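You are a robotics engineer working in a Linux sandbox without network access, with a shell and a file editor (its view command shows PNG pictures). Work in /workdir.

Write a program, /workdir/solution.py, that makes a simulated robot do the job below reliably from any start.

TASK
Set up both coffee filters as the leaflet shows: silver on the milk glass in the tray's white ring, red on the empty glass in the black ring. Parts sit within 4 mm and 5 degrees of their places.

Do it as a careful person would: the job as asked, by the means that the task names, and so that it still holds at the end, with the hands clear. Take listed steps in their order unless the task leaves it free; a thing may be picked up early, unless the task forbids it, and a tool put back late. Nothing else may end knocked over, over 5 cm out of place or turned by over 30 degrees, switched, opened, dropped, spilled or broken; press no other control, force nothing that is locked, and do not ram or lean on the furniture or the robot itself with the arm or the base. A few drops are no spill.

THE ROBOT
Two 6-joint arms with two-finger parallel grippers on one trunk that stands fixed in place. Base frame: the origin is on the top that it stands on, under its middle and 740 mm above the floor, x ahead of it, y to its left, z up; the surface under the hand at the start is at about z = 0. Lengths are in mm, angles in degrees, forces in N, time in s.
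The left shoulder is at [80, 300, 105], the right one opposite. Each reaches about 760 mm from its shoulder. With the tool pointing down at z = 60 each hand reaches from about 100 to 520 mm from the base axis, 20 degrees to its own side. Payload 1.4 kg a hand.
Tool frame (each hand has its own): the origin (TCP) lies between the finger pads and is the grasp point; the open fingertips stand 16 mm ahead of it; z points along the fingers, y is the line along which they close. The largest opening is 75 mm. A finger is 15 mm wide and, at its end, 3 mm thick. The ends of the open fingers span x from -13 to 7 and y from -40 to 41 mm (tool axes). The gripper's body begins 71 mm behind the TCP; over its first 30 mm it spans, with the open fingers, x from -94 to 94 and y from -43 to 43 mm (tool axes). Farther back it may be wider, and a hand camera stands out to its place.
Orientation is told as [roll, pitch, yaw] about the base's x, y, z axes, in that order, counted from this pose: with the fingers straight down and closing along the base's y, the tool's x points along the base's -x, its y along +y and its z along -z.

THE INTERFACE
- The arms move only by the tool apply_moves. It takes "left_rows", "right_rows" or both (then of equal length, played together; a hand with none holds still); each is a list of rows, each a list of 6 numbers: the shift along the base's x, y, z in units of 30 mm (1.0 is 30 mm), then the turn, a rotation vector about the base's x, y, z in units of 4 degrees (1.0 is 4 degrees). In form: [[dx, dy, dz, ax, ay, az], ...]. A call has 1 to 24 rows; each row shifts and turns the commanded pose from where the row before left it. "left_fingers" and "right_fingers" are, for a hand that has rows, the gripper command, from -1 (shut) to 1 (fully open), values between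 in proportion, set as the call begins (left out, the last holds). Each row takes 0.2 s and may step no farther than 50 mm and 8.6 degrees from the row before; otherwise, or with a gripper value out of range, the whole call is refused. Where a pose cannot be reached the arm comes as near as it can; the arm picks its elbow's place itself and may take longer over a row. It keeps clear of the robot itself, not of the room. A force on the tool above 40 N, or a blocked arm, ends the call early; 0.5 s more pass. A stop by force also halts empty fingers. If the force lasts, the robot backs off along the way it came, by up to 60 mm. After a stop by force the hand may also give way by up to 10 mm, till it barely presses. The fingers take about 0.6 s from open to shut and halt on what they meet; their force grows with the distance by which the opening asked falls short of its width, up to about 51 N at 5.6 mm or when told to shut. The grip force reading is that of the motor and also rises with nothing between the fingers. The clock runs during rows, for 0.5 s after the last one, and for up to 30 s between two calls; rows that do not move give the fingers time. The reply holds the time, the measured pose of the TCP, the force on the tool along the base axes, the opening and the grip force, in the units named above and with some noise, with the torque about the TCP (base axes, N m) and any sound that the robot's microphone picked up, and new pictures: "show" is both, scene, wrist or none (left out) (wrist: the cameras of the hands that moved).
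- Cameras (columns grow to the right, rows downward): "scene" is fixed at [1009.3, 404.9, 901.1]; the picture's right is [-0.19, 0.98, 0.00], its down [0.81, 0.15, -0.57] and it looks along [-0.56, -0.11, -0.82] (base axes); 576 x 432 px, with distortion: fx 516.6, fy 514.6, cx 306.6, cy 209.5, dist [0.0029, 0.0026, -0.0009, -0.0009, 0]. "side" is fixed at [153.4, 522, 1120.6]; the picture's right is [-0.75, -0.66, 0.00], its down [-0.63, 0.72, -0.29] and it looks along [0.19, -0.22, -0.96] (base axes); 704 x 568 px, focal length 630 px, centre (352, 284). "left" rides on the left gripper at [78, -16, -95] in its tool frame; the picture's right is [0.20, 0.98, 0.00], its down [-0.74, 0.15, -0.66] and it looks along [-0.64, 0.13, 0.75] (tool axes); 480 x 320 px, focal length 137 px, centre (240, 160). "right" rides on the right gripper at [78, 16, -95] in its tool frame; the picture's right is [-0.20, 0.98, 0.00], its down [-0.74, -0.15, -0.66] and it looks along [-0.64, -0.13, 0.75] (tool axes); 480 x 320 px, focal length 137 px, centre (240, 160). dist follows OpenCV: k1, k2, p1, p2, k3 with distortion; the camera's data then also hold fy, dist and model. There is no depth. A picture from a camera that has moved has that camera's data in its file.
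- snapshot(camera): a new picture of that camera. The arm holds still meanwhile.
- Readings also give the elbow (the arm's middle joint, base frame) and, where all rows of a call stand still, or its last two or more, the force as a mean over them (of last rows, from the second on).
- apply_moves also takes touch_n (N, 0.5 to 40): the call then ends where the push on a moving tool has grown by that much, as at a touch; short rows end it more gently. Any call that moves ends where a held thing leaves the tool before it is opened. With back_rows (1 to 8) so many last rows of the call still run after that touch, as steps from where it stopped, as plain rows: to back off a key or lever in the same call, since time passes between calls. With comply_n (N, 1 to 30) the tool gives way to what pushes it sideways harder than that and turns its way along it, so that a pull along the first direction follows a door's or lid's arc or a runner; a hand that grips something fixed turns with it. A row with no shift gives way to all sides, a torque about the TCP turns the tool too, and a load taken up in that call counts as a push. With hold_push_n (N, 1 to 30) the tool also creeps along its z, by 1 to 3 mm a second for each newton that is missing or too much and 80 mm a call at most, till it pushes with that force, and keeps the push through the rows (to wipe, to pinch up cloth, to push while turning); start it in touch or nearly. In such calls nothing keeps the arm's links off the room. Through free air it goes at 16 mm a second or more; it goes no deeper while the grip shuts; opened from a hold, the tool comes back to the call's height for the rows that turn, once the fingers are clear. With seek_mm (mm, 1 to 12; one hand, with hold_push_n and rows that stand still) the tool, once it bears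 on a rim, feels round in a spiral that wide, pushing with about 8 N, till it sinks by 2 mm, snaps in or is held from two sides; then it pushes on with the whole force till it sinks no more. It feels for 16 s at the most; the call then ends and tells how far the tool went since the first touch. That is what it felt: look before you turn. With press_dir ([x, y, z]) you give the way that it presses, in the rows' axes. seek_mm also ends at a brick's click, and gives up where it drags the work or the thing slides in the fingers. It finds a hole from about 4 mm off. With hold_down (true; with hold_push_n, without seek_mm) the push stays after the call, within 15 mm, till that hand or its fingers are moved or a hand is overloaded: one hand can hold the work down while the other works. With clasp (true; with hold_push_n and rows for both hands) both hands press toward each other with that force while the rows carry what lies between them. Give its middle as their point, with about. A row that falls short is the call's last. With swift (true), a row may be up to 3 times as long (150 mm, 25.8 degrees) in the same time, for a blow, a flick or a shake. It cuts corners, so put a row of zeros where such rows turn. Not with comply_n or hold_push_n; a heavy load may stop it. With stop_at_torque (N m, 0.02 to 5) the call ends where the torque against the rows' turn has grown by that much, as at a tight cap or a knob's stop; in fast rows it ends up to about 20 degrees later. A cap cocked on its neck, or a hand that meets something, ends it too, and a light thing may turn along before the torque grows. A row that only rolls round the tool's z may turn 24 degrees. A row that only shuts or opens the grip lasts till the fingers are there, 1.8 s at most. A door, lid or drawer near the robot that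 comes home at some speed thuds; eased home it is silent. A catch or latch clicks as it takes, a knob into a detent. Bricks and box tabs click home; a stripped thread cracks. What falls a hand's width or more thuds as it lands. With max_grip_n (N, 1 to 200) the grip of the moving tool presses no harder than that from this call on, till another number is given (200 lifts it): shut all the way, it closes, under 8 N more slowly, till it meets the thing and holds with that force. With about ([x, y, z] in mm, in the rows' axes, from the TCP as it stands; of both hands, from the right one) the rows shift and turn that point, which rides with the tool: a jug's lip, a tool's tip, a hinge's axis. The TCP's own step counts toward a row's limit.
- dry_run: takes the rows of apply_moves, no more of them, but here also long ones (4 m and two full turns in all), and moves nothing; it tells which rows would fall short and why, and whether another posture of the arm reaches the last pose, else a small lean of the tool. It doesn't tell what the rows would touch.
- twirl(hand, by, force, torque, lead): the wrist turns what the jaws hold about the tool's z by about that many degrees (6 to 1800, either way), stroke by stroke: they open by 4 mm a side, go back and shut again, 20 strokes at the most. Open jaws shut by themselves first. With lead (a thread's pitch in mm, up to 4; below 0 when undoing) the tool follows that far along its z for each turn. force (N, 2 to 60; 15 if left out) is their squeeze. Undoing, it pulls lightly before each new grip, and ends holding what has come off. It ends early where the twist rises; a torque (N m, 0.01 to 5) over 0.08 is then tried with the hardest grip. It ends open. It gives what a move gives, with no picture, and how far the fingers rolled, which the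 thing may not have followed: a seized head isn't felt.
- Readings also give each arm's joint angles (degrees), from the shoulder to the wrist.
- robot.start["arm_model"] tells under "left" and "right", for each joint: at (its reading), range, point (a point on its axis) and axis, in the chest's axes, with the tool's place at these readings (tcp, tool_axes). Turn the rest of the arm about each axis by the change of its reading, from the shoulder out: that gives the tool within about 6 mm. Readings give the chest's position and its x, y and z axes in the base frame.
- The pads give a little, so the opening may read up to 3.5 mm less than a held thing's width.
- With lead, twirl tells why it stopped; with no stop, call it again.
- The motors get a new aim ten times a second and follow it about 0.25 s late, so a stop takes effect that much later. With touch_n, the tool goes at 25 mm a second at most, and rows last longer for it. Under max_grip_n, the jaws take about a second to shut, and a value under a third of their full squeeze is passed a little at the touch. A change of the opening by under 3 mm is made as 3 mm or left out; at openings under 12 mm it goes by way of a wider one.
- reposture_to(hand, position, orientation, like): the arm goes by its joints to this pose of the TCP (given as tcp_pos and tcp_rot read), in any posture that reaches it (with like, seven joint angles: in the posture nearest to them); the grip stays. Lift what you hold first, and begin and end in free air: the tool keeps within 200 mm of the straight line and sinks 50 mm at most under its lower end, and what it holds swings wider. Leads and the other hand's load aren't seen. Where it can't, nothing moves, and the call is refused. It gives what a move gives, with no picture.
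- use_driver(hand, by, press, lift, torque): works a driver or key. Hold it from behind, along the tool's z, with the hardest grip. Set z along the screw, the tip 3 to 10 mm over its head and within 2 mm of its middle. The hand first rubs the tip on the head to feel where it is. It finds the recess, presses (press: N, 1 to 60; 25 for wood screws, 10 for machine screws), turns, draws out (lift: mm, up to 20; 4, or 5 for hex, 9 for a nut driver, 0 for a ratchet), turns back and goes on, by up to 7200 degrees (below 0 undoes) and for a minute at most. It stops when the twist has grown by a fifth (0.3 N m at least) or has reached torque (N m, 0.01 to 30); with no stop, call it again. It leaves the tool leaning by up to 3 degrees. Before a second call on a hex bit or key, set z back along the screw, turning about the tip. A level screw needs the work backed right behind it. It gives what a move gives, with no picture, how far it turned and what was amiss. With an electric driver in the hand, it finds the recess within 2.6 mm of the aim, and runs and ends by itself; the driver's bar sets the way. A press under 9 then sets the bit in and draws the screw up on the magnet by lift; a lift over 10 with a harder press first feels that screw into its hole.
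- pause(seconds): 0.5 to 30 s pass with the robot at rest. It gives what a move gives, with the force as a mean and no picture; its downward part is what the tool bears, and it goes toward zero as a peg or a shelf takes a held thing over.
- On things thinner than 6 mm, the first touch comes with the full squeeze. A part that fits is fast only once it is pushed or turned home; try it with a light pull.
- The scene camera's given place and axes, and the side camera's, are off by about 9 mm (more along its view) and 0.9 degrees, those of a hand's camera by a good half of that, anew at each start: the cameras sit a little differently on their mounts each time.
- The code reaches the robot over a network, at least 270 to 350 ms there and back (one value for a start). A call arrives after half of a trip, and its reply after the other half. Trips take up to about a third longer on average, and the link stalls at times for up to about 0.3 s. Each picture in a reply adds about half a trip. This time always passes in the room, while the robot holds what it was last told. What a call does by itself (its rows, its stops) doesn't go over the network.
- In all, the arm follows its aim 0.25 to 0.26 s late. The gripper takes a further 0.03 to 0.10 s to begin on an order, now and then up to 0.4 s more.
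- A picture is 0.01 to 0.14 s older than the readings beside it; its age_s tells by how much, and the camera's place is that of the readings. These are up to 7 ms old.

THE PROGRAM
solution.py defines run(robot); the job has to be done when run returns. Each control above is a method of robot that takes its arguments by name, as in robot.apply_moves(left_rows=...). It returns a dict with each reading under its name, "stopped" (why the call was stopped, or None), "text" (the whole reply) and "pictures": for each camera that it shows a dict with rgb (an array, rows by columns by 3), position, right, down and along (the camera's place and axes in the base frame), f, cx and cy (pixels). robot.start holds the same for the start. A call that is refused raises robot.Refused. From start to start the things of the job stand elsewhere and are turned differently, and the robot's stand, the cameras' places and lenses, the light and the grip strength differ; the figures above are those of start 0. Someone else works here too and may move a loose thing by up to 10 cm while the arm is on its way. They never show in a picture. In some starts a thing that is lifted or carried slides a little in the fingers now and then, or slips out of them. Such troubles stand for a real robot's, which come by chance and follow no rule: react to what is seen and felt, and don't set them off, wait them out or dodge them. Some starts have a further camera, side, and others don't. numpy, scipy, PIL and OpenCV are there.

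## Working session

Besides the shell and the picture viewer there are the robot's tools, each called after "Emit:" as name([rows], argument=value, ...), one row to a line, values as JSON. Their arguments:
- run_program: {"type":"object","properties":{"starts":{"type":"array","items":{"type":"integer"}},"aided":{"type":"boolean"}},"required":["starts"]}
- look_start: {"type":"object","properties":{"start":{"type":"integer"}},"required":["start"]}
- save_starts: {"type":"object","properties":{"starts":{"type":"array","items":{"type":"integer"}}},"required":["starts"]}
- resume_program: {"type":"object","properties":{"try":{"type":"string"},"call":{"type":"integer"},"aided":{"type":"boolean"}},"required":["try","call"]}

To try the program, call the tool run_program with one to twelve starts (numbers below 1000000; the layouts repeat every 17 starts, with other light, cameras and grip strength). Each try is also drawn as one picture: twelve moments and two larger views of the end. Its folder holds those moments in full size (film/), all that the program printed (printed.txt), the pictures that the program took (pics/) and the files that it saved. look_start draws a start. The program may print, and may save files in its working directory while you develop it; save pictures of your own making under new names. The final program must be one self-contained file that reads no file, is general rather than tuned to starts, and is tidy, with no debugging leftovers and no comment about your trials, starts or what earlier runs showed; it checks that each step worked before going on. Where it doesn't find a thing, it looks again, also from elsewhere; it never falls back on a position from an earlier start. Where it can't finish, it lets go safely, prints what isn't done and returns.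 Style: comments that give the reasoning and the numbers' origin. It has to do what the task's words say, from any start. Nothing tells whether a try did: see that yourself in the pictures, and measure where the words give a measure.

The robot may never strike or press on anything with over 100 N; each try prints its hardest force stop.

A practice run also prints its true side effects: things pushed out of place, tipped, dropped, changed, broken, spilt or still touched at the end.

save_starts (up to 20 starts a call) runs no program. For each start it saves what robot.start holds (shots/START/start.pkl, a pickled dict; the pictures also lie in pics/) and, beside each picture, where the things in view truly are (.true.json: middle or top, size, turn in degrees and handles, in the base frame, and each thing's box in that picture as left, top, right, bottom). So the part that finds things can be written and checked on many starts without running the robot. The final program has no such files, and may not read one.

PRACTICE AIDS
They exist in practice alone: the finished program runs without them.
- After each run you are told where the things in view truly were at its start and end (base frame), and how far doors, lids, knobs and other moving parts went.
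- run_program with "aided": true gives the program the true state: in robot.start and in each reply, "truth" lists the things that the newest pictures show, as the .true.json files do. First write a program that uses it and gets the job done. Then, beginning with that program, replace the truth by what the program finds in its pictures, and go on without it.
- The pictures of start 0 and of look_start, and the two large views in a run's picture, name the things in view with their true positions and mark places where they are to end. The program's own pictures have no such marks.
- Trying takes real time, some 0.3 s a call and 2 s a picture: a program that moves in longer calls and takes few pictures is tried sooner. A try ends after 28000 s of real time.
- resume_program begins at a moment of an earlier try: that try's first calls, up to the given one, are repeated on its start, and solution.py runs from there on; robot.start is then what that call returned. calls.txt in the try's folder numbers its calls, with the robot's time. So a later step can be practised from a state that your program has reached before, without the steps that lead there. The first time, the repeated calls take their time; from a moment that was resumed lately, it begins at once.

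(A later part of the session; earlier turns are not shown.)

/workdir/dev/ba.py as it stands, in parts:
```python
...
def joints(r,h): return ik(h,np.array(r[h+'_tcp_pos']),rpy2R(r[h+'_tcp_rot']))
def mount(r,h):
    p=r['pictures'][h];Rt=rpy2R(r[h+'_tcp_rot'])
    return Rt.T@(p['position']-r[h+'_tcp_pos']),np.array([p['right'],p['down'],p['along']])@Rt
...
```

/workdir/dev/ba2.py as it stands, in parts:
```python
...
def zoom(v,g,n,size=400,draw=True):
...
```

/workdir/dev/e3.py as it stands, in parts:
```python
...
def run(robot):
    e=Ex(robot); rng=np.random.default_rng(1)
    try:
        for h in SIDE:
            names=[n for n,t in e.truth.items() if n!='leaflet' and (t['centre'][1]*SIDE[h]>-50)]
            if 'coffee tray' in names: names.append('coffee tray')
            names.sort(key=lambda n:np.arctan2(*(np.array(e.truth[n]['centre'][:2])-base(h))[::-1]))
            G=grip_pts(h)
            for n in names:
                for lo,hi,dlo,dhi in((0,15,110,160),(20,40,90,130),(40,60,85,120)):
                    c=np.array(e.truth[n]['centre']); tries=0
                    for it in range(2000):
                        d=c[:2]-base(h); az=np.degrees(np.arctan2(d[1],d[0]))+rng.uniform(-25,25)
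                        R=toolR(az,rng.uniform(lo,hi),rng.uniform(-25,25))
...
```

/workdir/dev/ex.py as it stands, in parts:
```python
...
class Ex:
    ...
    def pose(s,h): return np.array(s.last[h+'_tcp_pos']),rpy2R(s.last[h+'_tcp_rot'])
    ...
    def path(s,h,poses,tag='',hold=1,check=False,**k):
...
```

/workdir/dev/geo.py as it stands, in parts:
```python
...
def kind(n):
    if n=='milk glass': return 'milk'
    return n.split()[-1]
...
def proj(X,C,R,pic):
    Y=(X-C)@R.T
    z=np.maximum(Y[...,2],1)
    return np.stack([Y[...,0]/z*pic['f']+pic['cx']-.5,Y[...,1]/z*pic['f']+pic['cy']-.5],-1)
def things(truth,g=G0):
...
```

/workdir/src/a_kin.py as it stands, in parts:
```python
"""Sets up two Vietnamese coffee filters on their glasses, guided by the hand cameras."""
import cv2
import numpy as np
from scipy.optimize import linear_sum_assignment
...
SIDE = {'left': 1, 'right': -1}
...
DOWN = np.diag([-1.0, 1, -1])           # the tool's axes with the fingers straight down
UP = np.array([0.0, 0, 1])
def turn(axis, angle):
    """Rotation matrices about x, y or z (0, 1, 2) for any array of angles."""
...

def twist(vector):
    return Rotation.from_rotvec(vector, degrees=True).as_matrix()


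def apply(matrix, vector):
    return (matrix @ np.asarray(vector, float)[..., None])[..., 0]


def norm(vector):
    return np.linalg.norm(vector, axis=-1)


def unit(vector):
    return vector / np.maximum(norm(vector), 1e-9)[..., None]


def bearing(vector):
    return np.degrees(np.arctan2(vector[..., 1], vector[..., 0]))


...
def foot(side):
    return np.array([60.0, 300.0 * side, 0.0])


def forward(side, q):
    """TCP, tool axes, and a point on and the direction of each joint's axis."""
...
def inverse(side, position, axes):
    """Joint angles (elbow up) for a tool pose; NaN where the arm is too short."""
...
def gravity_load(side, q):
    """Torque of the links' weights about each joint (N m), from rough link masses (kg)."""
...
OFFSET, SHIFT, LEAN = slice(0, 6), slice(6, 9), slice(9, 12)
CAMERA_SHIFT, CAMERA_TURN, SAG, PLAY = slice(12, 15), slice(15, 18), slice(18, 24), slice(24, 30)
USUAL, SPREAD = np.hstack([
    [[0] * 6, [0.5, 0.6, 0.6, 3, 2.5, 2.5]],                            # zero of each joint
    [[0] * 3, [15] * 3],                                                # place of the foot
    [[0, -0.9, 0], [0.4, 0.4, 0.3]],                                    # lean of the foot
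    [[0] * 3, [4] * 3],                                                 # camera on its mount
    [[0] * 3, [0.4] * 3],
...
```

View /workdir/tmp/m.png

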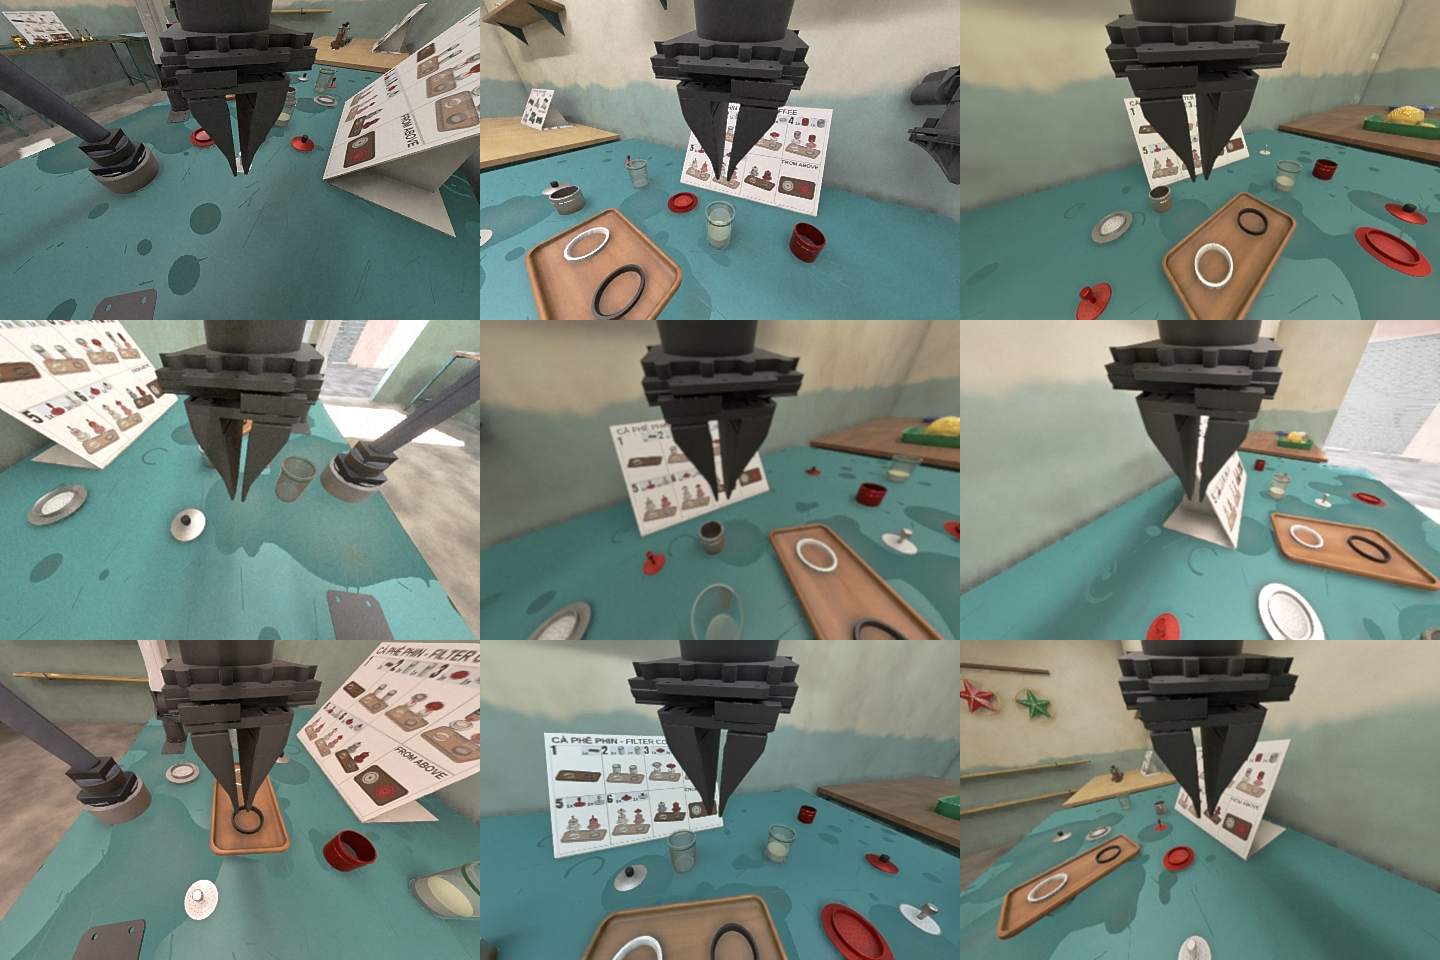

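```bash
cd /workdir; cat > tmp/a.py <<'E'
import sys; sys.path.insert(0,'dev')
from ba2 import *
import ba2,__main__; __main__.V=V
VS,g=pickle.load(open('tmp/vs6.pkl','rb'))
print({k:round(float(v),1) for k,v in g.items()})
rows=[]
for n in ['milk glass','empty glass','silver filter saucer','silver filter chamber','silver filter tamper','silver filter lid','red filter saucer','red filter chamber','red filter tamper','red filter lid','white ring','black ring']:
    row=[]
    for run in sorted({v.run for v in VS}):
        c=[]
        for v in VS:
            O=things(v.truth,g)
            if v.run!=run or n not in O or not any(o[0]==n for o in v.obs): continue
            u=proj(O[n]+[0,0,15],v.C,v.R,v.p)
            if 60<u[0]<420 and 30<u[1]<135: c.append((np.linalg.norm(O[n]-v.C),v))
        c.sort(key=lambda a:a[0])
        for k in(0,min(3,len(c)-1)): row.append(zoom(c[k][1],g,n,128,False) if c else np.zeros((128,128,3),np.uint8))
    rows.append(np.vstack(row))
cv2.imwrite('tmp/m.png',np.hstack(rows))
E
python3 tmp/a.py
```

```text
{'g_top': 28.9, 'g_in': 26.2, 'g_bot': 24.1, 'g_h': 82.0, 'g_b0': 72.9, 'g_b1': 76.9, 'g_br': 28.4, 'm_r': 23.2, 'm_z': 28.1, 's_r': 41.9, 's_z0': 7.1, 's_z1': 9.0, 's_co': 29.4, 's_cz': 9.0, 's_h': 18.0, 's_ci': 27.8, 's_fz': 7.7, 's_sk': 25.0, 'c_r': 24.5, 'c_h': 52.0, 'c_ro': 25.9, 'c_ri': 23.8, 'c_bz': 36.0, 'c_fz': 16.5, 't_r': 22.6, 't_z': 2.1, 't_s': 2.9, 't_k': 5.9, 't_k0': 25.0, 't_h': 38.0, 'l_r': 28.3, 'l_z0': 8.1, 'l_z1': 8.3, 'l_k': 6.9, 'l_k0': 12.9, 'l_h': 31.0, 'l_sk': 23.0, 'r_o': 31.9, 'r_i': 28.6, 'r_z0': 8.8, 'r_z1': 18.9, 'r_d': 61.9}
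```

View /workdir/tmp/m.png

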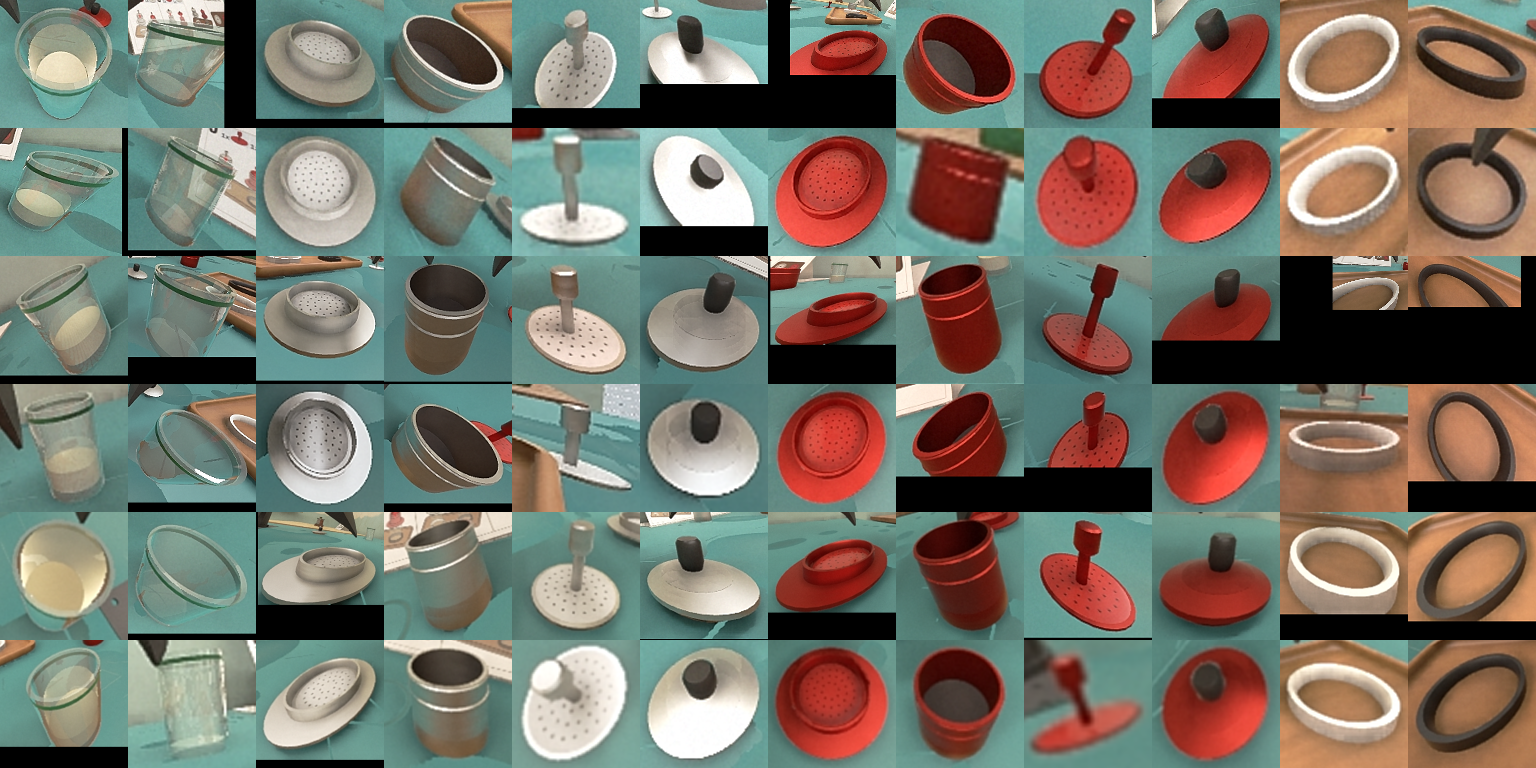

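```bash
cd /workdir; cat > tmp/a.py <<'E'
import sys; sys.path.insert(0,'dev');sys.path.insert(0,'src')
from ba2 import *
import __main__; __main__.V=V
np.set_printoptions(precision=3,suppress=True,linewidth=200)
for s in range(0,17,2):
    st=pickle.load(open(f'shots/{s}/start.pkl','rb'));p=st['pictures']['right'];m=mount(st,'right')
    print(s,m[0].round(1),m[1][2],p['f'],p['cx'],p['cy'],p['rgb'].shape,sorted(set(p)-{'rgb','position','right','down','along','f','cx','cy'}),st['chest position'])
L=pickle.load(open('runs/005_start6/log.pkl','rb'))
for tag,k,r in L:
    if tag=='fw' and 'left' in r['pictures']:
        p=r['pictures']['left'];print(r['left_tcp_pos'],r['left_tcp_rot'],p['position'],np.array(p['along']).tolist(),mount(r,'left')[0].round(2),r['left_joint angles'],joints(r,'left').round(2))
VS,g=pickle.load(open('tmp/vs6.pkl','rb'))
spots={'saucer':{'fl':(36,9)},'chamber':{'wall':(25,24),'mouth':(0,52)},'tamper':{'disc':(15,2)},'lid':{'cone':(20,11),'knob':(0,25)},'ring':{'top':(30.3,19),'out':(42,9)},'milk':{'m':(0,28),'band':(28.5,75)},'glass':{'mid':(0,35),'band':(28.5,75),'rim':(27.6,82)}}
D={}
for v in VS:
    im=np.log(cv2.GaussianBlur(v.p['rgb'].astype('f4'),(0,0),.6)+6);F=np.dstack([im[...,0]-im[...,1],im[...,2]-im[...,1],im[...,1]])
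    top=F[:130].reshape(-1,3);t=np.median(top[top[:,0]<np.percentile(top[:,0],40)],0);D.setdefault('T '+v.run+v.h,[]).append(t);F-=t
    D.setdefault('table',[]).extend(F[:130:20,::40].reshape(-1,3))
    for n,c in things(v.truth,g).items():
        if not any(o[0]==n for o in v.obs):continue
        ph=np.arctan2(*(v.C-c)[1::-1])
        for k,(r,z) in spots[kind(n)].items():
            a=ph+np.radians([-50,0,50]);u=proj(c+np.c_[r*np.cos(a),r*np.sin(a),z+0*a],v.C,v.R,v.p).round().astype(int)
            for x,y in u:
                if 0<=x<480 and 0<=y<320 and not v.mask[y,x]:D.setdefault(n+' '+k,[]).append(F[y,x])
for k,a in sorted(D.items()): print(k.ljust(30),np.percentile(a,[10,50,90],axis=0).T.round(2).tolist())
E
python3 tmp/a.py
```

```text
0 [ 77.9  16.5 -95.8] [-0.643 -0.134  0.754] 137.2 240.0 160.0 (320, 480, 3) ['age_s'] [0.1, 0.1, 105.2]
2 [ 78.6  16.6 -95.7] [-0.643 -0.132  0.754] 137.2 240.0 160.0 (320, 480, 3) ['age_s'] [-0.0, -0.2, 105.2]
4 [ 77.   16.8 -96. ] [-0.642 -0.132  0.755] 137.2 240.0 160.0 (320, 480, 3) ['age_s'] [0.0, -0.1, 105.0]
6 [ 78.5  16.2 -95.7] [-0.642 -0.134  0.755] 137.2 240.0 160.0 (320, 480, 3) ['age_s'] [-0.0, 0.2, 105.0]
8 [ 78.6  15.3 -95.9] [-0.643 -0.134  0.754] 137.2 240.0 160.0 (320, 480, 3) ['age_s'] [0.1, -0.0, 104.9]
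10 [ 77.1  15.6 -95.6] [-0.643 -0.135  0.754] 137.2 240.0 160.0 (320, 480, 3) ['age_s'] [-0.1, -0.1, 104.9]
12 [ 78.2  15.7 -95.6] [-0.643 -0.134  0.754] 137.2 240.0 160.0 (320, 480, 3) ['age_s'] [-0.0, 0.1, 105.1]
14 [ 77.4  15.7 -95.7] [-0.643 -0.133  0.754] 137.2 240.0 160.0 (320, 480, 3) ['age_s'] [0.1, -0.1, 105.1]
16 [ 77.5  16.7 -95.5] [-0.643 -0.134  0.755] 137.2 240.0 160.0 (320, 480, 3) ['age_s'] [0.0, 0.1, 105.0]
[309.9, 420.4, 155.4] [0.5, -0.7, 25.3] [245.4 371.2 249.5] [0.5303, 0.4042, -0.7451] [ 78.18 -16.09 -95.21] [-25.4, 10.5, 0.0, 86.1, 82.7, 90.5, -0.2] [-25.41  10.52  86.03  82.75  90.5   -0.11]
[309.8, 420.5, 155.2] [0.5, -0.7, 25.3] [245.4 371.3 249.4] [0.53, 0.4041, -0.7455] [ 78.09 -16.13 -95.31] [-25.4, 10.5, 0.0, 86.1, 82.7, 90.5, -0.2] [-25.43  10.5   86.1   82.7   90.5   -0.13]
[310.3, 420.2, 155.1] [0.5, -0.8, 25.2] [245.7 371.1 249.1] [0.5314, 0.4041, -0.7445] [ 78.04 -16.09 -95.24] [-25.3, 10.5, 0.0, 86.1, 82.6, 90.5, -0.2] [-25.33  10.48  86.13  82.59  90.5   -0.13]
[309.9, 420.6, 154.8] [0.5, -0.7, 25.2] [245.5 371.3 249. ] [0.5303, 0.404, -0.7453] [ 78.11 -16.36 -95.31] [-25.4, 10.5, 0.0, 86.1, 82.6, 90.5, -0.2] [-25.43  10.52  86.17  82.61  90.5   -0.23]
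[309.8, 420.7, 154.7] [0.5, -0.7, 25.3] [245.5 371.4 249. ] [0.5297, 0.404, -0.7457] [ 78.04 -16.26 -95.41] [-25.5, 10.6, 0.0, 86.1, 82.6, 90.5, -0.2] [-25.46  10.51  86.21  82.58  90.5   -0.16]
[310.0, 420.7, 154.5] [0.5, -0.7, 25.3] [245.5 371.5 248.5] [0.5304, 0.4041, -0.7453] [ 78.19 -16.09 -95.11] [-25.5, 10.6, 0.0, 86.2, 82.6, 90.5, -0.2] [-25.45  10.54  86.21  82.54  90.5   -0.15]
T 004_start14left              [[-0.44, -0.42, -0.38], [-0.04, -0.04, -0.03], [5.01, 5.1, 5.15]]
T 004_start14right             [[-0.44, -0.42, -0.41], [-0.05, -0.05, -0.05], [5.09, 5.12, 5.16]]
T 004_start6left               [[-0.42, -0.41, -0.38], [-0.02, -0.02, -0.02], [4.84, 4.94, 4.99]]
T 004_start6right              [[-0.35, -0.33, -0.3], [-0.06, -0.05, -0.05], [4.96, 5.02, 5.07]]
T 004_start9left               [[-0.42, -0.4, -0.39], [-0.06, -0.06, -0.06], [5.0, 5.08, 5.18]]
T 004_start9right              [[-0.41, -0.38, -0.36], [-0.07, -0.07, -0.07], [4.95, 5.02, 5.09]]
black ring out                 [[0.66, 0.71, 0.75], [-0.34, -0.28, -0.22], [-0.32, -0.15, -0.05]]
black ring top                 [[0.42, 0.52, 0.66], [-0.19, -0.07, 0.0], [-0.78, -0.61, -0.43]]
empty glass band               [[-0.15, 0.04, 0.25], [-0.35, -0.25, -0.15], [-0.65, -0.45, -0.25]]
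empty glass mid                [[0.23, 0.31, 0.36], [-0.07, -0.05, -0.03], [-0.08, 0.03, 0.17]]
empty glass rim                [[0.26, 0.38, 0.44], [-0.09, -0.05, -0.02], [-0.1, 0.08, 0.27]]
milk glass band                [[-0.12, 0.05, 0.21], [-0.38, -0.28, -0.1], [-0.63, -0.45, -0.23]]
milk glass m                   [[0.35, 0.4, 0.45], [-0.15, -0.13, -0.1], [0.11, 0.28, 0.36]]
red filter chamber mouth       [[0.92, 1.96, 2.11], [-0.23, -0.15, -0.03], [-2.65, -2.36, -0.86]]
red filter chamber wall        [[0.98, 1.42, 1.75], [-0.36, -0.22, -0.13], [-1.75, -1.49, -1.06]]
red filter lid cone            [[0.98, 1.48, 1.57], [-0.21, -0.15, -0.09], [-1.23, -1.02, -0.56]]
red filter lid knob            [[0.44, 0.49, 0.54], [-0.07, -0.04, -0.01], [-1.16, -0.95, -0.74]]
red filter saucer fl           [[1.01, 1.44, 1.69], [-0.21, -0.12, -0.08], [-1.43, -1.1, -0.65]]
red filter tamper disc         [[1.05, 1.34, 1.56], [-0.15, -0.12, -0.06], [-1.05, -0.76, -0.47]]
silver filter chamber mouth    [[0.43, 0.48, 0.57], [-0.11, -0.05, -0.03], [-1.04, -0.63, -0.21]]
silver filter chamber wall     [[0.18, 0.38, 0.55], [-0.14, -0.05, -0.03], [-0.41, -0.24, -0.11]]
silver filter lid cone         [[0.39, 0.44, 0.47], [-0.08, -0.05, 0.02], [0.01, 0.15, 0.42]]
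silver filter lid knob         [[0.41, 0.45, 0.48], [-0.07, -0.05, -0.02], [-1.2, -0.97, -0.76]]
silver filter saucer fl        [[0.41, 0.44, 0.47], [-0.08, -0.05, 0.01], [-0.16, 0.03, 0.38]]
silver filter tamper disc      [[0.39, 0.43, 0.46], [-0.04, -0.0, 0.02], [0.16, 0.34, 0.45]]
table                          [[-0.01, 0.05, 0.69], [-0.25, -0.0, 0.01], [-0.41, -0.01, 0.12]]
white ring out                 [[0.62, 0.71, 0.75], [-0.32, -0.27, -0.2], [-0.28, -0.12, -0.01]]
white ring top                 [[0.33, 0.42, 0.47], [-0.05, 0.0, 0.03], [0.24, 0.41, 0.56]]
```

```bash
cd /workdir; python3 - <<'E'
s=open('src/a_kin.py').read()
s=s.replace('''def twist(vector):
    return Rotation.from_rotvec(vector, degrees=True).as_matrix()
''','''def twist(small):
    """Rotation matrices for small turns about x, y and z."""
    return turn(0, small[..., 0]) @ turn(1, small[..., 1]) @ turn(2, small[..., 2])
''')
s=s.replace("import cv2\n","from functools import lru_cache\nfrom types import SimpleNamespace\n\nimport cv2\n")
s+='''

class Arm:
    """What is known of one arm: its errors, and where it was last sent and last read."""

    def __init__(self, name):
        self.name, self.side = name, SIDE[name]
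        self.errors = USUAL.copy()
        self.mount = np.array([78, -16 * self.side, -95.3])      # the camera, in tool axes
        along = unit(np.array([-0.6428, 0.1335 * self.side, 0.7544]))
        right = unit(np.cross(along, UP)) * 1.0
        self.lens = np.array([right, np.cross(along, right), along])
        self.q = self.aim = None
        self.width = 75.0
        self.friction = np.array([0.4, 0.85, 0.85, 0.7, 0.55, 0.55])   # dead band of each joint
        self.held = None

    def true_joints(self, q, slack=0.0, errors=None):
        e = self.errors if errors is None else errors
        return q + e[..., OFFSET] + e[..., SAG] * gravity_load(self.side, q) + e[..., PLAY] * slack

    def stand(self, points, errors=None):
        """Moves points from where the foot is said to stand to where it does."""
        e = self.errors if errors is None else errors
        return foot(self.side) + e[..., SHIFT] + apply(twist(e[..., LEAN]), points - foot(self.side))

    def tool(self, q, slack=0.0, errors=None):
        """True TCP and tool axes at readings q; slack is the side each gear's play lies on."""
        e = self.errors if errors is None else errors
        position, axes = forward(self.side, self.true_joints(q, slack, e))[:2]
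        return self.stand(position, e), twist(e[..., LEAN]) @ axes

    def camera(self, q, slack=0.0, errors=None):
        """True place of the camera, and its right, down and along as rows."""
        e = self.errors if errors is None else errors
        position, axes = self.tool(q, slack, e)
        lens = self.lens @ np.swapaxes(axes @ twist(e[..., CAMERA_TURN]), -1, -2)
        return position + apply(axes, self.mount + e[..., CAMERA_SHIFT]), lens

    def joints_for(self, position, axes):
        """The readings at which the tool truly has this pose."""
        back = twist(self.errors[LEAN]).T
        position = foot(self.side) + apply(back, position - foot(self.side) - self.errors[SHIFT])
        true = inverse(self.side, position, back @ axes)
        q = true - self.errors[OFFSET]
        return q + true - self.true_joints(q)

    @property
    def slack(self):
        return np.clip((self.q - self.aim) / 0.3, -1, 1)
'''
s=s.replace("unit(np.cross(along, UP)) * 1.0","unit(np.cross(along, UP))")
open('src/a_kin.py','w').write(s)
E
cat > src/b_see.py <<'E'


# ---------------------------------------------------------------------------------------
# The parts.  All are bodies of revolution; points are (radius, height above the underside),
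# measured in close pictures.
# ---------------------------------------------------------------------------------------
NEAR, FAR, ALL = 1, -1, 0


class Shape:
    """section: the solid's cross-section; circles: the edges that show, with the half that
    does; walls: mantles that give a straight outline; spots: where which colour lies, as
    (colour, radius, height, angle to either side of the camera's direction)."""

    def __init__(self, section, circles, walls, spots, clear=False):
        self.section, self.circles, self.walls, self.spots = np.array(section, float), circles, walls, spots
        self.radius, self.height = self.section.max(0)
        self.middle = np.mean([z for _, z, _ in circles])
        solid = np.zeros((400, 240), np.uint8)                       # cells of 0.25 mm
        if not clear:
            cv2.fillPoly(solid, [np.int32(self.section * 64)], 1, shift=4)
        self.solid = cv2.erode(solid, np.ones((3, 3), np.uint8))

    def hides(self, points, eye):
        """Whether the part lies between these points and the eye (in its own frame)."""
        steps = points[:, None] + unit(eye - points)[:, None] * np.arange(1.0, 100)[:, None]
        r, z = norm(steps[..., :2]) * 4, steps[..., 2] * 4
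        return self.solid[np.int32(np.clip(z, 0, 399)), np.int32(np.clip(r, 0, 239))].any(1)

    def outline(self, eye, count):
        """Points and tangents of the edges that show from the eye."""
        facing, away = np.arctan2(eye[1], eye[0]), norm(eye[:2])
        points, tangents = [], []
        for r, z, half in self.circles:
            n = count if r > 15 else count // 3
            a = (np.arange(n) + 0.5) * 2 * np.pi / n
            a = facing + a[half * (np.cos(a) * away - r) >= 0]
            points.append(np.c_[r * np.cos(a), r * np.sin(a), z + 0 * a])
            tangents.append(np.c_[-np.sin(a), np.cos(a), 0 * a])
        for r0, z0, r1, z1 in self.walls:
            slope = (r1 - r0) / (z1 - z0)
            graze = (r0 + slope * (eye[2] - z0)) / away
            n = max(2, int((z1 - z0) * count / 200))
            z = z0 + (np.arange(n) + 0.5) * (z1 - z0) / n
            for a in facing + np.arccos(graze) * np.array([1, -1]) if abs(graze) < 1 else ():
                out = np.array([np.cos(a), np.sin(a), 0])
                points.append(np.outer(r0 + slope * (z - z0), out) + np.outer(z, UP))
                tangents.append(np.tile(slope * out + UP, (n, 1)))
        points, tangents = np.vstack(points), np.vstack(tangents)
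        shown = ~self.hides(points, eye)
        return points[shown], tangents[shown]


def circle(radius, height, angles):
    angles = np.radians(angles)
    return np.c_[radius * np.cos(angles), radius * np.sin(angles), height + 0 * angles]


def glass(filling):
    milk = [(23.2, 28, ALL)] if filling == 'milk' else []
    return Shape([(0, 0), (24.1, 0), (29, 82), (0, 82)],
                 [(29, 82, ALL), (26.2, 82, ALL), (28.4, 73, NEAR), (28.7, 77, NEAR), (24.1, 0, NEAR)] + milk,
                 [(24.1, 0, 29, 82)], [(filling, 10, 28, 150), ('band', 28.5, 75, 50), ('table', 35, 0, 90)], True)


def ring(colour):
    return Shape([(28.6, 0), (32, 0), (32, 10), (28.6, 10)],
                 [(32, 0, ALL), (32, 10, ALL), (28.6, 10, ALL), (28.6, 0, ALL)], [],
                 [(colour, 30.3, 9, 160), ('wood', 43, 0, 110), ('wood', 0, 2, 0)])


def filter_parts(colour, paint, wall):
    saucer = Shape([(0, 0), (24, 0), (24, 7), (42, 7), (42, 9), (29.4, 9), (29.4, 18), (27.8, 18), (27.8, 8), (0, 8)],
                   [(42, 7, NEAR), (42, 9, FAR), (29.4, 9, ALL), (29.4, 18, ALL), (27.8, 18, ALL), (27.8, 8, ALL)],
                   [(29.4, 9, 29.4, 18)], [(paint, 36, 9, 120), (paint, 10, 14, 150), ('table', 52, 0, 110)])
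    chamber = Shape([(0, 0), (24.6, 0), (25, 52), (23.8, 52), (23.8, 16.4), (0, 16.4)],
                    [(24.6, 0, ALL), (25.9, 52, FAR), (23.8, 52, ALL), (23.8, 16.4, ALL)],
                    [(24.7, 0, 25, 52)], [(wall, 25, 24, 50), ('dark', 10, 52, 150), ('table', 35, 0, 90)])
    tamper = Shape([(0, 0), (22.7, 0), (22.7, 2), (2.9, 2), (2.9, 25), (5.9, 25), (5.9, 38), (0, 38)],
                   [(22.7, 0, NEAR), (22.7, 2, FAR), (5.4, 38, FAR)], [(2.9, 2, 2.9, 25), (5.9, 25, 5.9, 38)],
                   [(paint, 15, 2, 140), (wall, 0, 32, 0), ('table', 31, 0, 120)])
    lid = Shape([(0, 0), (22, 0), (22, 7), (28.4, 7), (28.4, 8.3), (6.9, 13), (6.9, 31), (0, 31)],
                [(28.4, 7.5, NEAR), (28.4, 8.3, FAR), (5.9, 13, NEAR), (5.9, 31, FAR)], [(6.9, 13, 6.9, 31)],
                [(paint, 21, 10, 120), ('black', 0, 25, 0), ('table', 38, 0, 110)])
    return {f'{colour} {kind}': shape for kind, shape in
            (('saucer', saucer), ('chamber', chamber), ('tamper', tamper), ('lid', lid))}


PARTS = {'milk glass': glass('milk'), 'empty glass': glass('clear'),
         **filter_parts('silver', 'pale', 'steel'), **filter_parts('red', 'red', 'red')}
RINGS = {'white ring': ring('white'), 'black ring': ring('black')}
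SHAPES = {**PARTS, **RINGS}
TRAY_FLOOR = 9.5

# Colours are told from that of the table top, which takes out each camera's cast and gain:
# ranges of log(red / green), log(blue / green) and log(green), less the table's.
COLOURS = {'table': [(-9, 0.15), (-0.15, 9), (-9, 9)], 'red': [(0.9, 9), (-9, 9), (-9, 9)],
           'pale': [(0.27, 0.65), (-0.18, 9), (-0.4, 9)], 'steel': [(0.15, 0.75), (-0.3, 9), (-9, 9)],
           'dark': [(0.28, 9), (-9, 9), (-9, -0.3)], 'black': [(0.2, 0.85), (-0.22, 9), (-9, -0.4)],
           'white': [(0.25, 0.6), (-0.15, 9), (0, 9)], 'wood': [(0.5, 1.0), (-9, -0.16), (-9, 9)],
           'milk': [(0.27, 0.6), (-0.25, -0.08), (0, 9)], 'band': [(-9, 0.35), (-9, -0.1), (-9, -0.1)],
           'clear': [(0.12, 0.5), (-0.09, 9), (-0.3, 0.3)]}


def likeness(tint, colour):
    """1 within the colour's ranges, fading out beyond them."""
    low, high = np.float32(COLOURS[colour]).T
    beyond = np.maximum(np.maximum(low - tint, tint - high), 0) / np.float32([0.08, 0.05, 0.15])
    return np.exp(-0.5 * (beyond ** 2).sum(-1))


@lru_cache(None)
def template(name, elevation):
    """Outline and spots as seen from 250 mm along +x, so many degrees above the table."""
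    shape = SHAPES[name]
    eye = turn(1, -elevation) @ [250, 0, 0] + shape.middle * UP
    spots = [(colour, circle(r, z, np.linspace(-spread, spread, 6 if r else 1)))
             for colour, r, z, spread in shape.spots]
    return *shape.outline(eye, 24), spots


def finger_corners(width):
    """Corners of both fingers in tool axes: wedges, straight on the camera's side."""
    corners = np.array([[7, 0, 16], [-5, 0, 16], [7, 3, 16], [-5, 3, 16], [7, 6, -2], [-41, 0, -20],
                        [-80, 0, -45], [-98, 0, -55], [-98, 20, -55], [7, 26, -42], [7, 26, -66], [7, 0, -66]])
    return [(corners + [0, width / 2, 0]) * [1, sign, 1] for sign in (1, -1)]


def box_corners(x, y, z):
    return np.array([[a, b, c] for a in x for b in y for c in z], float)


def sample(image, pixels, how=cv2.INTER_LINEAR):
    """Values of an image at an (n, m, 2) array of pixels; 0 outside it."""
    pixels = np.float32(np.clip(pixels, -9, 9999))
    return np.concatenate([cv2.remap(image, pixels[i:i + 30000], None, how) for i in range(0, len(pixels), 30000)])


def raw_tint(rgb):
    log = np.log(cv2.GaussianBlur(np.float32(rgb), (0, 0), 0.6) + 6)
    return np.dstack([log[..., 0] - log[..., 1], log[..., 2] - log[..., 1], log[..., 1]])


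class View:
    """One picture of a hand camera, with the means to find the parts in it."""

    def __init__(self, arm, picture):
        self.arm, self.slack, self.width = arm, arm.slack, arm.width
        axes = np.array([picture[key] for key in ('right', 'down', 'along')]).T @ arm.lens
        self.q = inverse(arm.side, picture['position'] - axes @ arm.mount, axes)
        self.f, self.centre = picture['f'], np.array([picture['cx'], picture['cy']]) - 0.5
        self.rgb = picture['rgb']
        self.place()

    def place(self):
        """Takes up the arm's newest calibration, and marks where the gripper is in the way."""
        self.eye, self.lens = self.arm.camera(self.q, self.slack)
        self.tcp, self.axes = self.arm.tool(self.q, self.slack)
        self.open = np.ones(self.rgb.shape[:2], np.float32)
        for corners in finger_corners(self.width) + [box_corners((-98, 14), (-52, 52), (-58, -125))]:
            self.cover(self.tcp + corners @ self.axes.T)

    def cover(self, points):
        """Leaves out the pixels of a convex body, and 3 more all round."""
        points = points[(points - self.eye) @ self.lens[2] > 5]
        if len(points) > 2:
            hull = cv2.convexHull(np.int32(np.clip(self.pixels(points), -5000, 5000) * 16))
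            cv2.fillConvexPoly(self.open, hull, 0, shift=4)
            cv2.polylines(self.open, [hull], True, 0, 6, shift=4)

    def table_tint(self):
        """The table is the least red thing in the half of the picture that looks down."""
        tint = raw_tint(self.rgb)[:len(self.rgb) // 2].reshape(-1, 3)
        return np.median(tint[tint[:, 0] < np.percentile(tint[:, 0], 35)], axis=0)

    def develop(self, table):
        """Colours relative to the table, and each pixel's edge direction as a doubled angle."""
        own = self.table_tint()
        if abs(own[0] - table[0]) < 0.08:
            table = np.r_[table[:2], own[2]]                 # exposure differs between pictures
        self.tint = raw_tint(self.rgb) - np.float32(table)
        self.image = cv2.GaussianBlur(np.float32(self.rgb), (0, 0), 0.6) * np.float32(150 / np.exp(table[2]))
        smooth = cv2.GaussianBlur(self.image, (0, 0), 0.6)
        gx, gy = (cv2.Sobel(smooth, -1, i, 1 - i, scale=1 / 8) for i in (1, 0))
        xx, yy, xy = (gx * gx).sum(2), (gy * gy).sum(2), (gx * gy).sum(2)
        self.grain = max(3.0, 2.5 * np.sqrt(np.percentile(xx + yy, 30)))
        self.edges = np.dstack([xx - yy, 2 * xy]) / np.float32(xx + yy + self.grain ** 2)[..., None]
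        return self

    def pixels(self, points):
        seen = (points - self.eye) @ self.lens.T
        return seen[..., :2] / np.maximum(seen[..., 2:], 1) * self.f + self.centre

    def ground(self, pixels, height=0.0):
        """Where the rays of these pixels meet a level plane (far away if they do not)."""
        rays = np.c_[(pixels - self.centre) / self.f, np.ones(len(pixels))] @ self.lens
        return self.eye + rays * ((height - self.eye[2]) / np.minimum(rays[:, 2], -1e-3))[:, None]

    def shows(self, points):
        return sample(self.open, self.pixels(points)[:, None])[:, 0] > 0.5

    def across(self, points, tangents):
        """Pixels of outline points, and the outline's normals there."""
        pixels = self.pixels(points)
        return pixels, unit(self.pixels(points + 0.5 * tangents) - pixels)[..., ::-1] * [-1, 1]

    def agreement(self, pixels, normals):
        """How well the picture's edges follow outlines (0 to 1), and what share is in view."""
        edges, seen = sample(self.edges, pixels), sample(self.open, pixels)
        x, y = normals[..., 0], normals[..., 1]
        total = (seen * (edges[..., 0] * (x * x - y * y) + edges[..., 1] * 2 * x * y)).sum(1)
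        return total / np.maximum(seen.sum(1), 0.4 * seen.shape[1]), seen.mean(1)

    def scores(self, name, places, on_table=True):
        """How much the picture looks like this part upright at each place, and the share in view."""
        to_eye = self.eye - places - SHAPES[name].middle * UP
        elevations = np.int32(np.degrees(np.arcsin(unit(to_eye)[:, 2])) // 6 * 6 + 3)
        scores, shares = np.zeros((2, len(places)))
        for elevation in np.unique(elevations):
            points, tangents, spots = template(name, int(elevation))
            chosen = np.flatnonzero(elevations == elevation)
            facing = np.swapaxes(turn(2, bearing(to_eye[chosen])), 1, 2)
            colours = np.ones(len(chosen))
            for colour, spot in spots:
                if on_table or colour != 'table':
                    pixels = self.pixels(places[chosen, None] + spot @ facing)
                    seen = sample(self.open, pixels)
                    match = (seen * likeness(sample(self.tint, pixels), colour)).sum(1)
                    colours *= np.sqrt(np.maximum((match + 0.1) / (seen.sum(1) + 0.15), 0.04))
            if len(places) > 1000:                    # in a wide search colour sifts first
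                chosen, facing, colours = (a[colours > 0.3] for a in (chosen, facing, colours))
            if len(chosen):
                edges, shares[chosen] = self.agreement(*self.across(places[chosen, None] + points @ facing,
                                                                    tangents @ facing))
                scores[chosen] = np.maximum(edges, 0) * colours
        return scores, shares

    def best_near(self, name, place, reach, on_table=True):
        """The best place within reach of a guess, on a grid of about a pixel."""
        step = max(norm(place - self.eye) / self.f, reach / 25)
        steps = np.arange(-np.ceil(reach / step), np.ceil(reach / step) + 1) * step
        places = place + box_corners(steps, steps, [0])
        scores, shares = self.scores(name, places, on_table)
        best = np.argmax(scores * np.minimum(shares + 0.4, 1))
        return places[best], scores[best], shares[best]

    def guesses(self, name, count=3):
        """The likeliest places for a part on all the table in view, up to 750 mm away."""
        rows, columns = self.open.shape
        pixels = box_corners(np.arange(0, columns, 2), np.arange(0, rows, 2), [0])[:, :2]
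        middle = SHAPES[name].middle
        places = self.ground(pixels, middle + (TRAY_FLOOR if name in RINGS else 0))
        busy = cv2.blur(norm(self.edges), (25, 25))[::2, ::2].T.ravel() > 0.12
        places = places[busy & (norm(places - self.eye) < 750) & self.shows(places)] - middle * UP
        scores, shares = self.scores(name, places)
        scores, found = scores * np.minimum(shares + 0.2, 1), []
        while len(found) < count and len(places) and scores.max() > 0.12:
            place = places[np.argmax(scores)]
            scores[norm(places - place) < 50] = 0
            found.append(self.best_near(name, place, 6))
        return found

    def nearest_edges(self, pixels, normals, reach):
        """Distance along each normal to the edge nearby, and whether there is one."""
        steps = np.arange(-reach - 0.5, reach + 0.6, 0.25)
        values = sample(self.image, pixels[:, None] + normals[:, None] * steps[:, None], cv2.INTER_LANCZOS4)
        slope, steps = norm(values[:, 2:] - values[:, :-2]) * 2, steps[1:-1]
        left, mid, right = slope[:, :-2], slope[:, 1:-1], slope[:, 2:]
        merit = ((mid > left) & (mid >= right)) * np.minimum(mid, 25) * np.exp(-1.4 * (steps[1:-1] / reach) ** 2)
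        left, mid, right = (a[np.arange(len(a)), merit.argmax(1)] for a in (left, mid, right))
        shift = steps[1 + merit.argmax(1)] + 0.125 * (left - right) / np.minimum(left - 2 * mid + right, -1e-6)
        return shift, (merit.max(1) > 0) & (mid > self.grain)

    def fit(self, name, place, axis=UP, lean=1.5, shift=15.0, reaches=(2.0, 1.5, 1.0, 1.0)):
        """Fits a part's outline to the edges, from a guess that is good to about a pixel.

        lean and shift are how far the axis and the place may be from the guess.  The result
        has the spread of the part's middle, which is widest along the line of sight."""
        shape = SHAPES[name]
        first = frame = frame_about(axis)
        start = middle = place + shape.middle * axis
        change, prior = np.zeros(5), np.array([shift] * 3 + [lean] * 2) ** -2.0
        count = int(np.clip(9000 / norm(middle - self.eye), 24, 72))
        for reach in reaches:
            points, tangents = shape.outline((self.eye - middle) @ frame + shape.middle * UP, count)
            arms = (points - shape.middle * UP) @ frame.T
            pixels, normals = self.across(middle + arms, tangents @ frame.T)
            seen = sample(cv2.erode(self.open, None, borderValue=0, iterations=2), pixels[:, None])[:, 0] > 0.5
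            misses, found = self.nearest_edges(pixels, normals, reach)
            depth = np.maximum((middle + arms - self.eye) @ self.lens[2], 1)
            pull = np.c_[normals * self.f, -(normals * (pixels - self.centre)).sum(1)] @ self.lens / depth[:, None]
            slopes = np.c_[pull, np.radians(np.cross(arms, pull) @ first[:, :2])]
            step = np.zeros(5)
            for _ in range(4):                       # edges are good to half a pixel, some are strays
                weights = seen * found / 0.5 ** 2 / (1 + ((misses - slopes @ step) / (0.4 * reach)) ** 2)
                information = slopes.T @ (slopes * weights[:, None]) + np.diag(prior)
                step = np.linalg.solve(information, slopes.T @ (weights * misses) - prior * change)
            change += step
            middle, frame = start + change[:3], first @ twist(np.r_[change[3:], 0])
        quality, share = self.agreement(pixels[None], normals[None])
        return SimpleNamespace(name=name, view=self, middle=middle, axis=frame[:, 2],
                               place=middle - shape.middle * frame[:, 2], quality=quality[0], share=share[0],
                               spread=np.linalg.inv(information)[:3, :3])


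def frame_about(axis):
    """Axes whose z is the given one."""
    across = unit(np.cross(axis, np.eye(3)[np.argmin(np.abs(axis))]))
    return np.c_[across, np.cross(axis, across), axis]
E
cat > dev/lib.py <<'E'
import glob,sys,pickle,time
exec(compile(''.join(open(f).read() for f in sorted(glob.glob('/workdir/src/[a-z]_*.py'))),'/workdir/tmp/all.py','exec'))
open('/workdir/tmp/all.py','w').write(''.join(open(f).read() for f in sorted(glob.glob('/workdir/src/[a-z]_*.py'))))
np.set_printoptions(precision=2,suppress=True,linewidth=200)
def rpy(r): return turn(2,r[2])@turn(1,r[1])@turn(0,r[0])@DOWN
def truth_places(truth):
    O={}
    for t in truth:
        n=t['name'].replace(' filter','');c=np.array(t['centre'][:2]+[0.])
        if n=='coffee tray':
            u=turn(2,t['yaw'])[:,0];O['white ring']=c-u*62+UP*TRAY_FLOOR;O['black ring']=c+u*62+UP*TRAY_FLOOR
        elif n!='leaflet':O[n]=c
    return O
def old_views(run):
    L=pickle.load(open(f'/workdir/runs/{run}/log.pkl','rb'));arms={h:Arm(h) for h in SIDE};V=[];T={}
    for tag,k,r in L:
        for t in r.get('truth',[]) or []:T.setdefault(t['name'],t)
        if tag!='view' or r.get('stopped'):continue
        for h,p in r.get('pictures',{}).items():
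            a=arms[h];a.q=inverse(a.side,np.array(r[h+'_tcp_pos']),rpy(r[h+'_tcp_rot']));a.aim=inverse(a.side,*k['cmd'][h]);a.width=r[h+'_width']
            V.append(View(a,p))
    for a in arms.values():
        a.table=np.median([v.table_tint() for v in V if v.arm is a],axis=0)
    return arms,[v.develop(v.arm.table) for v in V],T
def draw(v,items,scale=2,mask=True):
    im=v.rgb[:,:,::-1].copy()
    if mask: im[v.open<.5]=im[v.open<.5]//2+np.uint8([60,0,0])
    im=cv2.resize(im,None,fx=scale,fy=scale,interpolation=cv2.INTER_CUBIC);lab=[]
    for n,place,axis,text in items:
        F=frame_about(axis);P,_=SHAPES[n].outline((v.eye-place)@F,48);u=(v.pixels(place+P@F.T)+.5)*scale-.5
        for a in u.clip(-999,9999):cv2.circle(im,(int(a[0]*16),int(a[1]*16)),8,(0,255,255),-1,cv2.LINE_AA,shift=4)
        lab.append((u.mean(0),text))
    im=im[::-1,::-1].copy()
    for u,t in lab:cv2.putText(im,t,(int(im.shape[1]-u[0]),int(im.shape[0]-u[1]+25)),0,.4,(255,0,255),1,cv2.LINE_AA)
    return im
def sheet(ims,cols,fn='/workdir/tmp/m.png'):
    ims=list(ims)+[0*ims[0]]*(-len(ims)%cols);cv2.imwrite(fn,np.vstack([np.hstack(ims[i:i+cols]) for i in range(0,len(ims),cols)]))
E
cat > tmp/a.py <<'E'
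exec(open('/workdir/dev/lib.py').read())
print(Arm('right').lens.round(4).tolist())
arms,V,T=old_views('006_start4');O=truth_places(T.values());ims=[]
for v in [V[i] for i in(4,7,15,20)]:
    t=time.time();it=[]
    for n in SHAPES:
        for p,s,sh in v.guesses(n):
            if s>.25: it.append((n,p,UP,'%s %.2f'%(n[0]+n.split()[1][0],s)))
    print(time.time()-t,v.grain,[(n,s[3:],(p-O[n])[:2].round().tolist()) for n,p,_,s in it]);ims.append(draw(v,it,1.6))
sheet(ims,2)
E
python3 tmp/a.py
```

```text
[[-0.2033, 0.9791, 0.0], [-0.7386, -0.1534, -0.6565], [-0.6428, -0.1335, 0.7543]]
1.2268061637878418 3.5691333 [('silver saucer', '0.87', [-5.0, -0.0]), ('silver saucer', '0.35', [-139.0, -235.0]), ('silver saucer', '0.31', [-355.0, -379.0]), ('silver chamber', '0.29', [-356.0, 81.0]), ('silver chamber', '0.76', [-6.0, -9.0]), ('silver chamber', '0.25', [-322.0, 120.0]), ('silver tamper', '0.40', [-417.0, 321.0]), ('silver tamper', '0.38', [-148.0, 490.0]), ('silver tamper', '0.36', [-371.0, 656.0]), ('silver lid', '0.86', [-15.0, 3.0]), ('silver lid', '0.49', [248.0, 169.0]), ('silver lid', '0.34', [-32.0, 144.0]), ('red tamper', '0.38', [-5.0, -5.0]), ('red lid', '0.28', [-481.0, 421.0])]
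0.9195199012756348 3.4410021 [('milk glass', '0.38', [-507.0, 497.0]), ('empty glass', '0.65', [-10.0, 0.0]), ('empty glass', '0.39', [113.0, 73.0]), ('silver saucer', '0.25', [66.0, -329.0]), ('silver chamber', '0.80', [-6.0, -3.0]), ('silver chamber', '0.36', [61.0, -450.0]), ('silver chamber', '0.26', [55.0, -391.0]), ('silver tamper', '0.67', [-14.0, -13.0]), ('silver tamper', '0.41', [-76.0, 376.0]), ('silver tamper', '0.34', [-219.0, 321.0]), ('silver lid', '0.46', [348.0, 17.0]), ('silver lid', '0.39', [318.0, 59.0]), ('silver lid', '0.26', [207.0, -92.0]), ('red chamber', '0.49', [-23.0, -6.0]), ('red tamper', '0.91', [-1.0, -3.0]), ('white ring', '0.69', [-9.0, -14.0]), ('white ring', '0.55', [-128.0, -48.0]), ('white ring', '0.36', [-121.0, -101.0]), ('black ring', '0.86', [-15.0, 2.0]), ('black ring', '0.28', [-3.0, -49.0])]
1.0386042594909668 3.2673457 [('milk glass', '0.28', [-489.0, 510.0]), ('empty glass', '0.51', [9.0, 13.0]), ('silver saucer', '0.27', [201.0, -165.0]), ('silver chamber', '0.76', [21.0, 27.0]), ('silver chamber', '0.31', [-44.0, 1.0]), ('silver chamber', '0.29', [-567.0, 189.0]), ('silver tamper', '0.42', [-384.0, 311.0]), ('silver tamper', '0.32', [-199.0, 339.0]), ('silver lid', '0.81', [10.0, -4.0]), ('silver lid', '0.42', [9.0, 331.0]), ('silver lid', '0.27', [379.0, 100.0]), ('white ring', '0.83', [36.0, 16.0]), ('white ring', '0.47', [-84.0, -35.0]), ('white ring', '0.29', [90.0, 11.0]), ('black ring', '0.89', [23.0, 8.0]), ('black ring', '0.30', [144.0, 66.0]), ('black ring', '0.34', [-502.0, 488.0])]
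0.8201892375946045 3.1651096 [('milk glass', '0.44', [-56.0, 24.0]), ('milk glass', '0.28', [-13.0, 14.0]), ('empty glass', '0.38', [487.0, -483.0]), ('silver saucer', '0.44', [663.0, -759.0]), ('silver chamber', '0.37', [358.0, -545.0]), ('silver chamber', '0.37', [448.0, -558.0]), ('silver chamber', '0.34', [45.0, -497.0]), ('silver tamper', '0.90', [-35.0, 1.0]), ('silver tamper', '0.44', [283.0, -167.0]), ('silver tamper', '0.40', [398.0, -194.0]), ('silver lid', '0.55', [786.0, -515.0]), ('silver lid', '0.26', [672.0, -743.0]), ('red saucer', '0.80', [-30.0, 7.0]), ('red saucer', '0.26', [106.0, 138.0]), ('red chamber', '0.77', [-53.0, 6.0]), ('red tamper', '0.45', [235.0, -506.0]), ('red tamper', '0.32', [153.0, -611.0]), ('red lid', '0.53', [-177.0, -77.0])]
```

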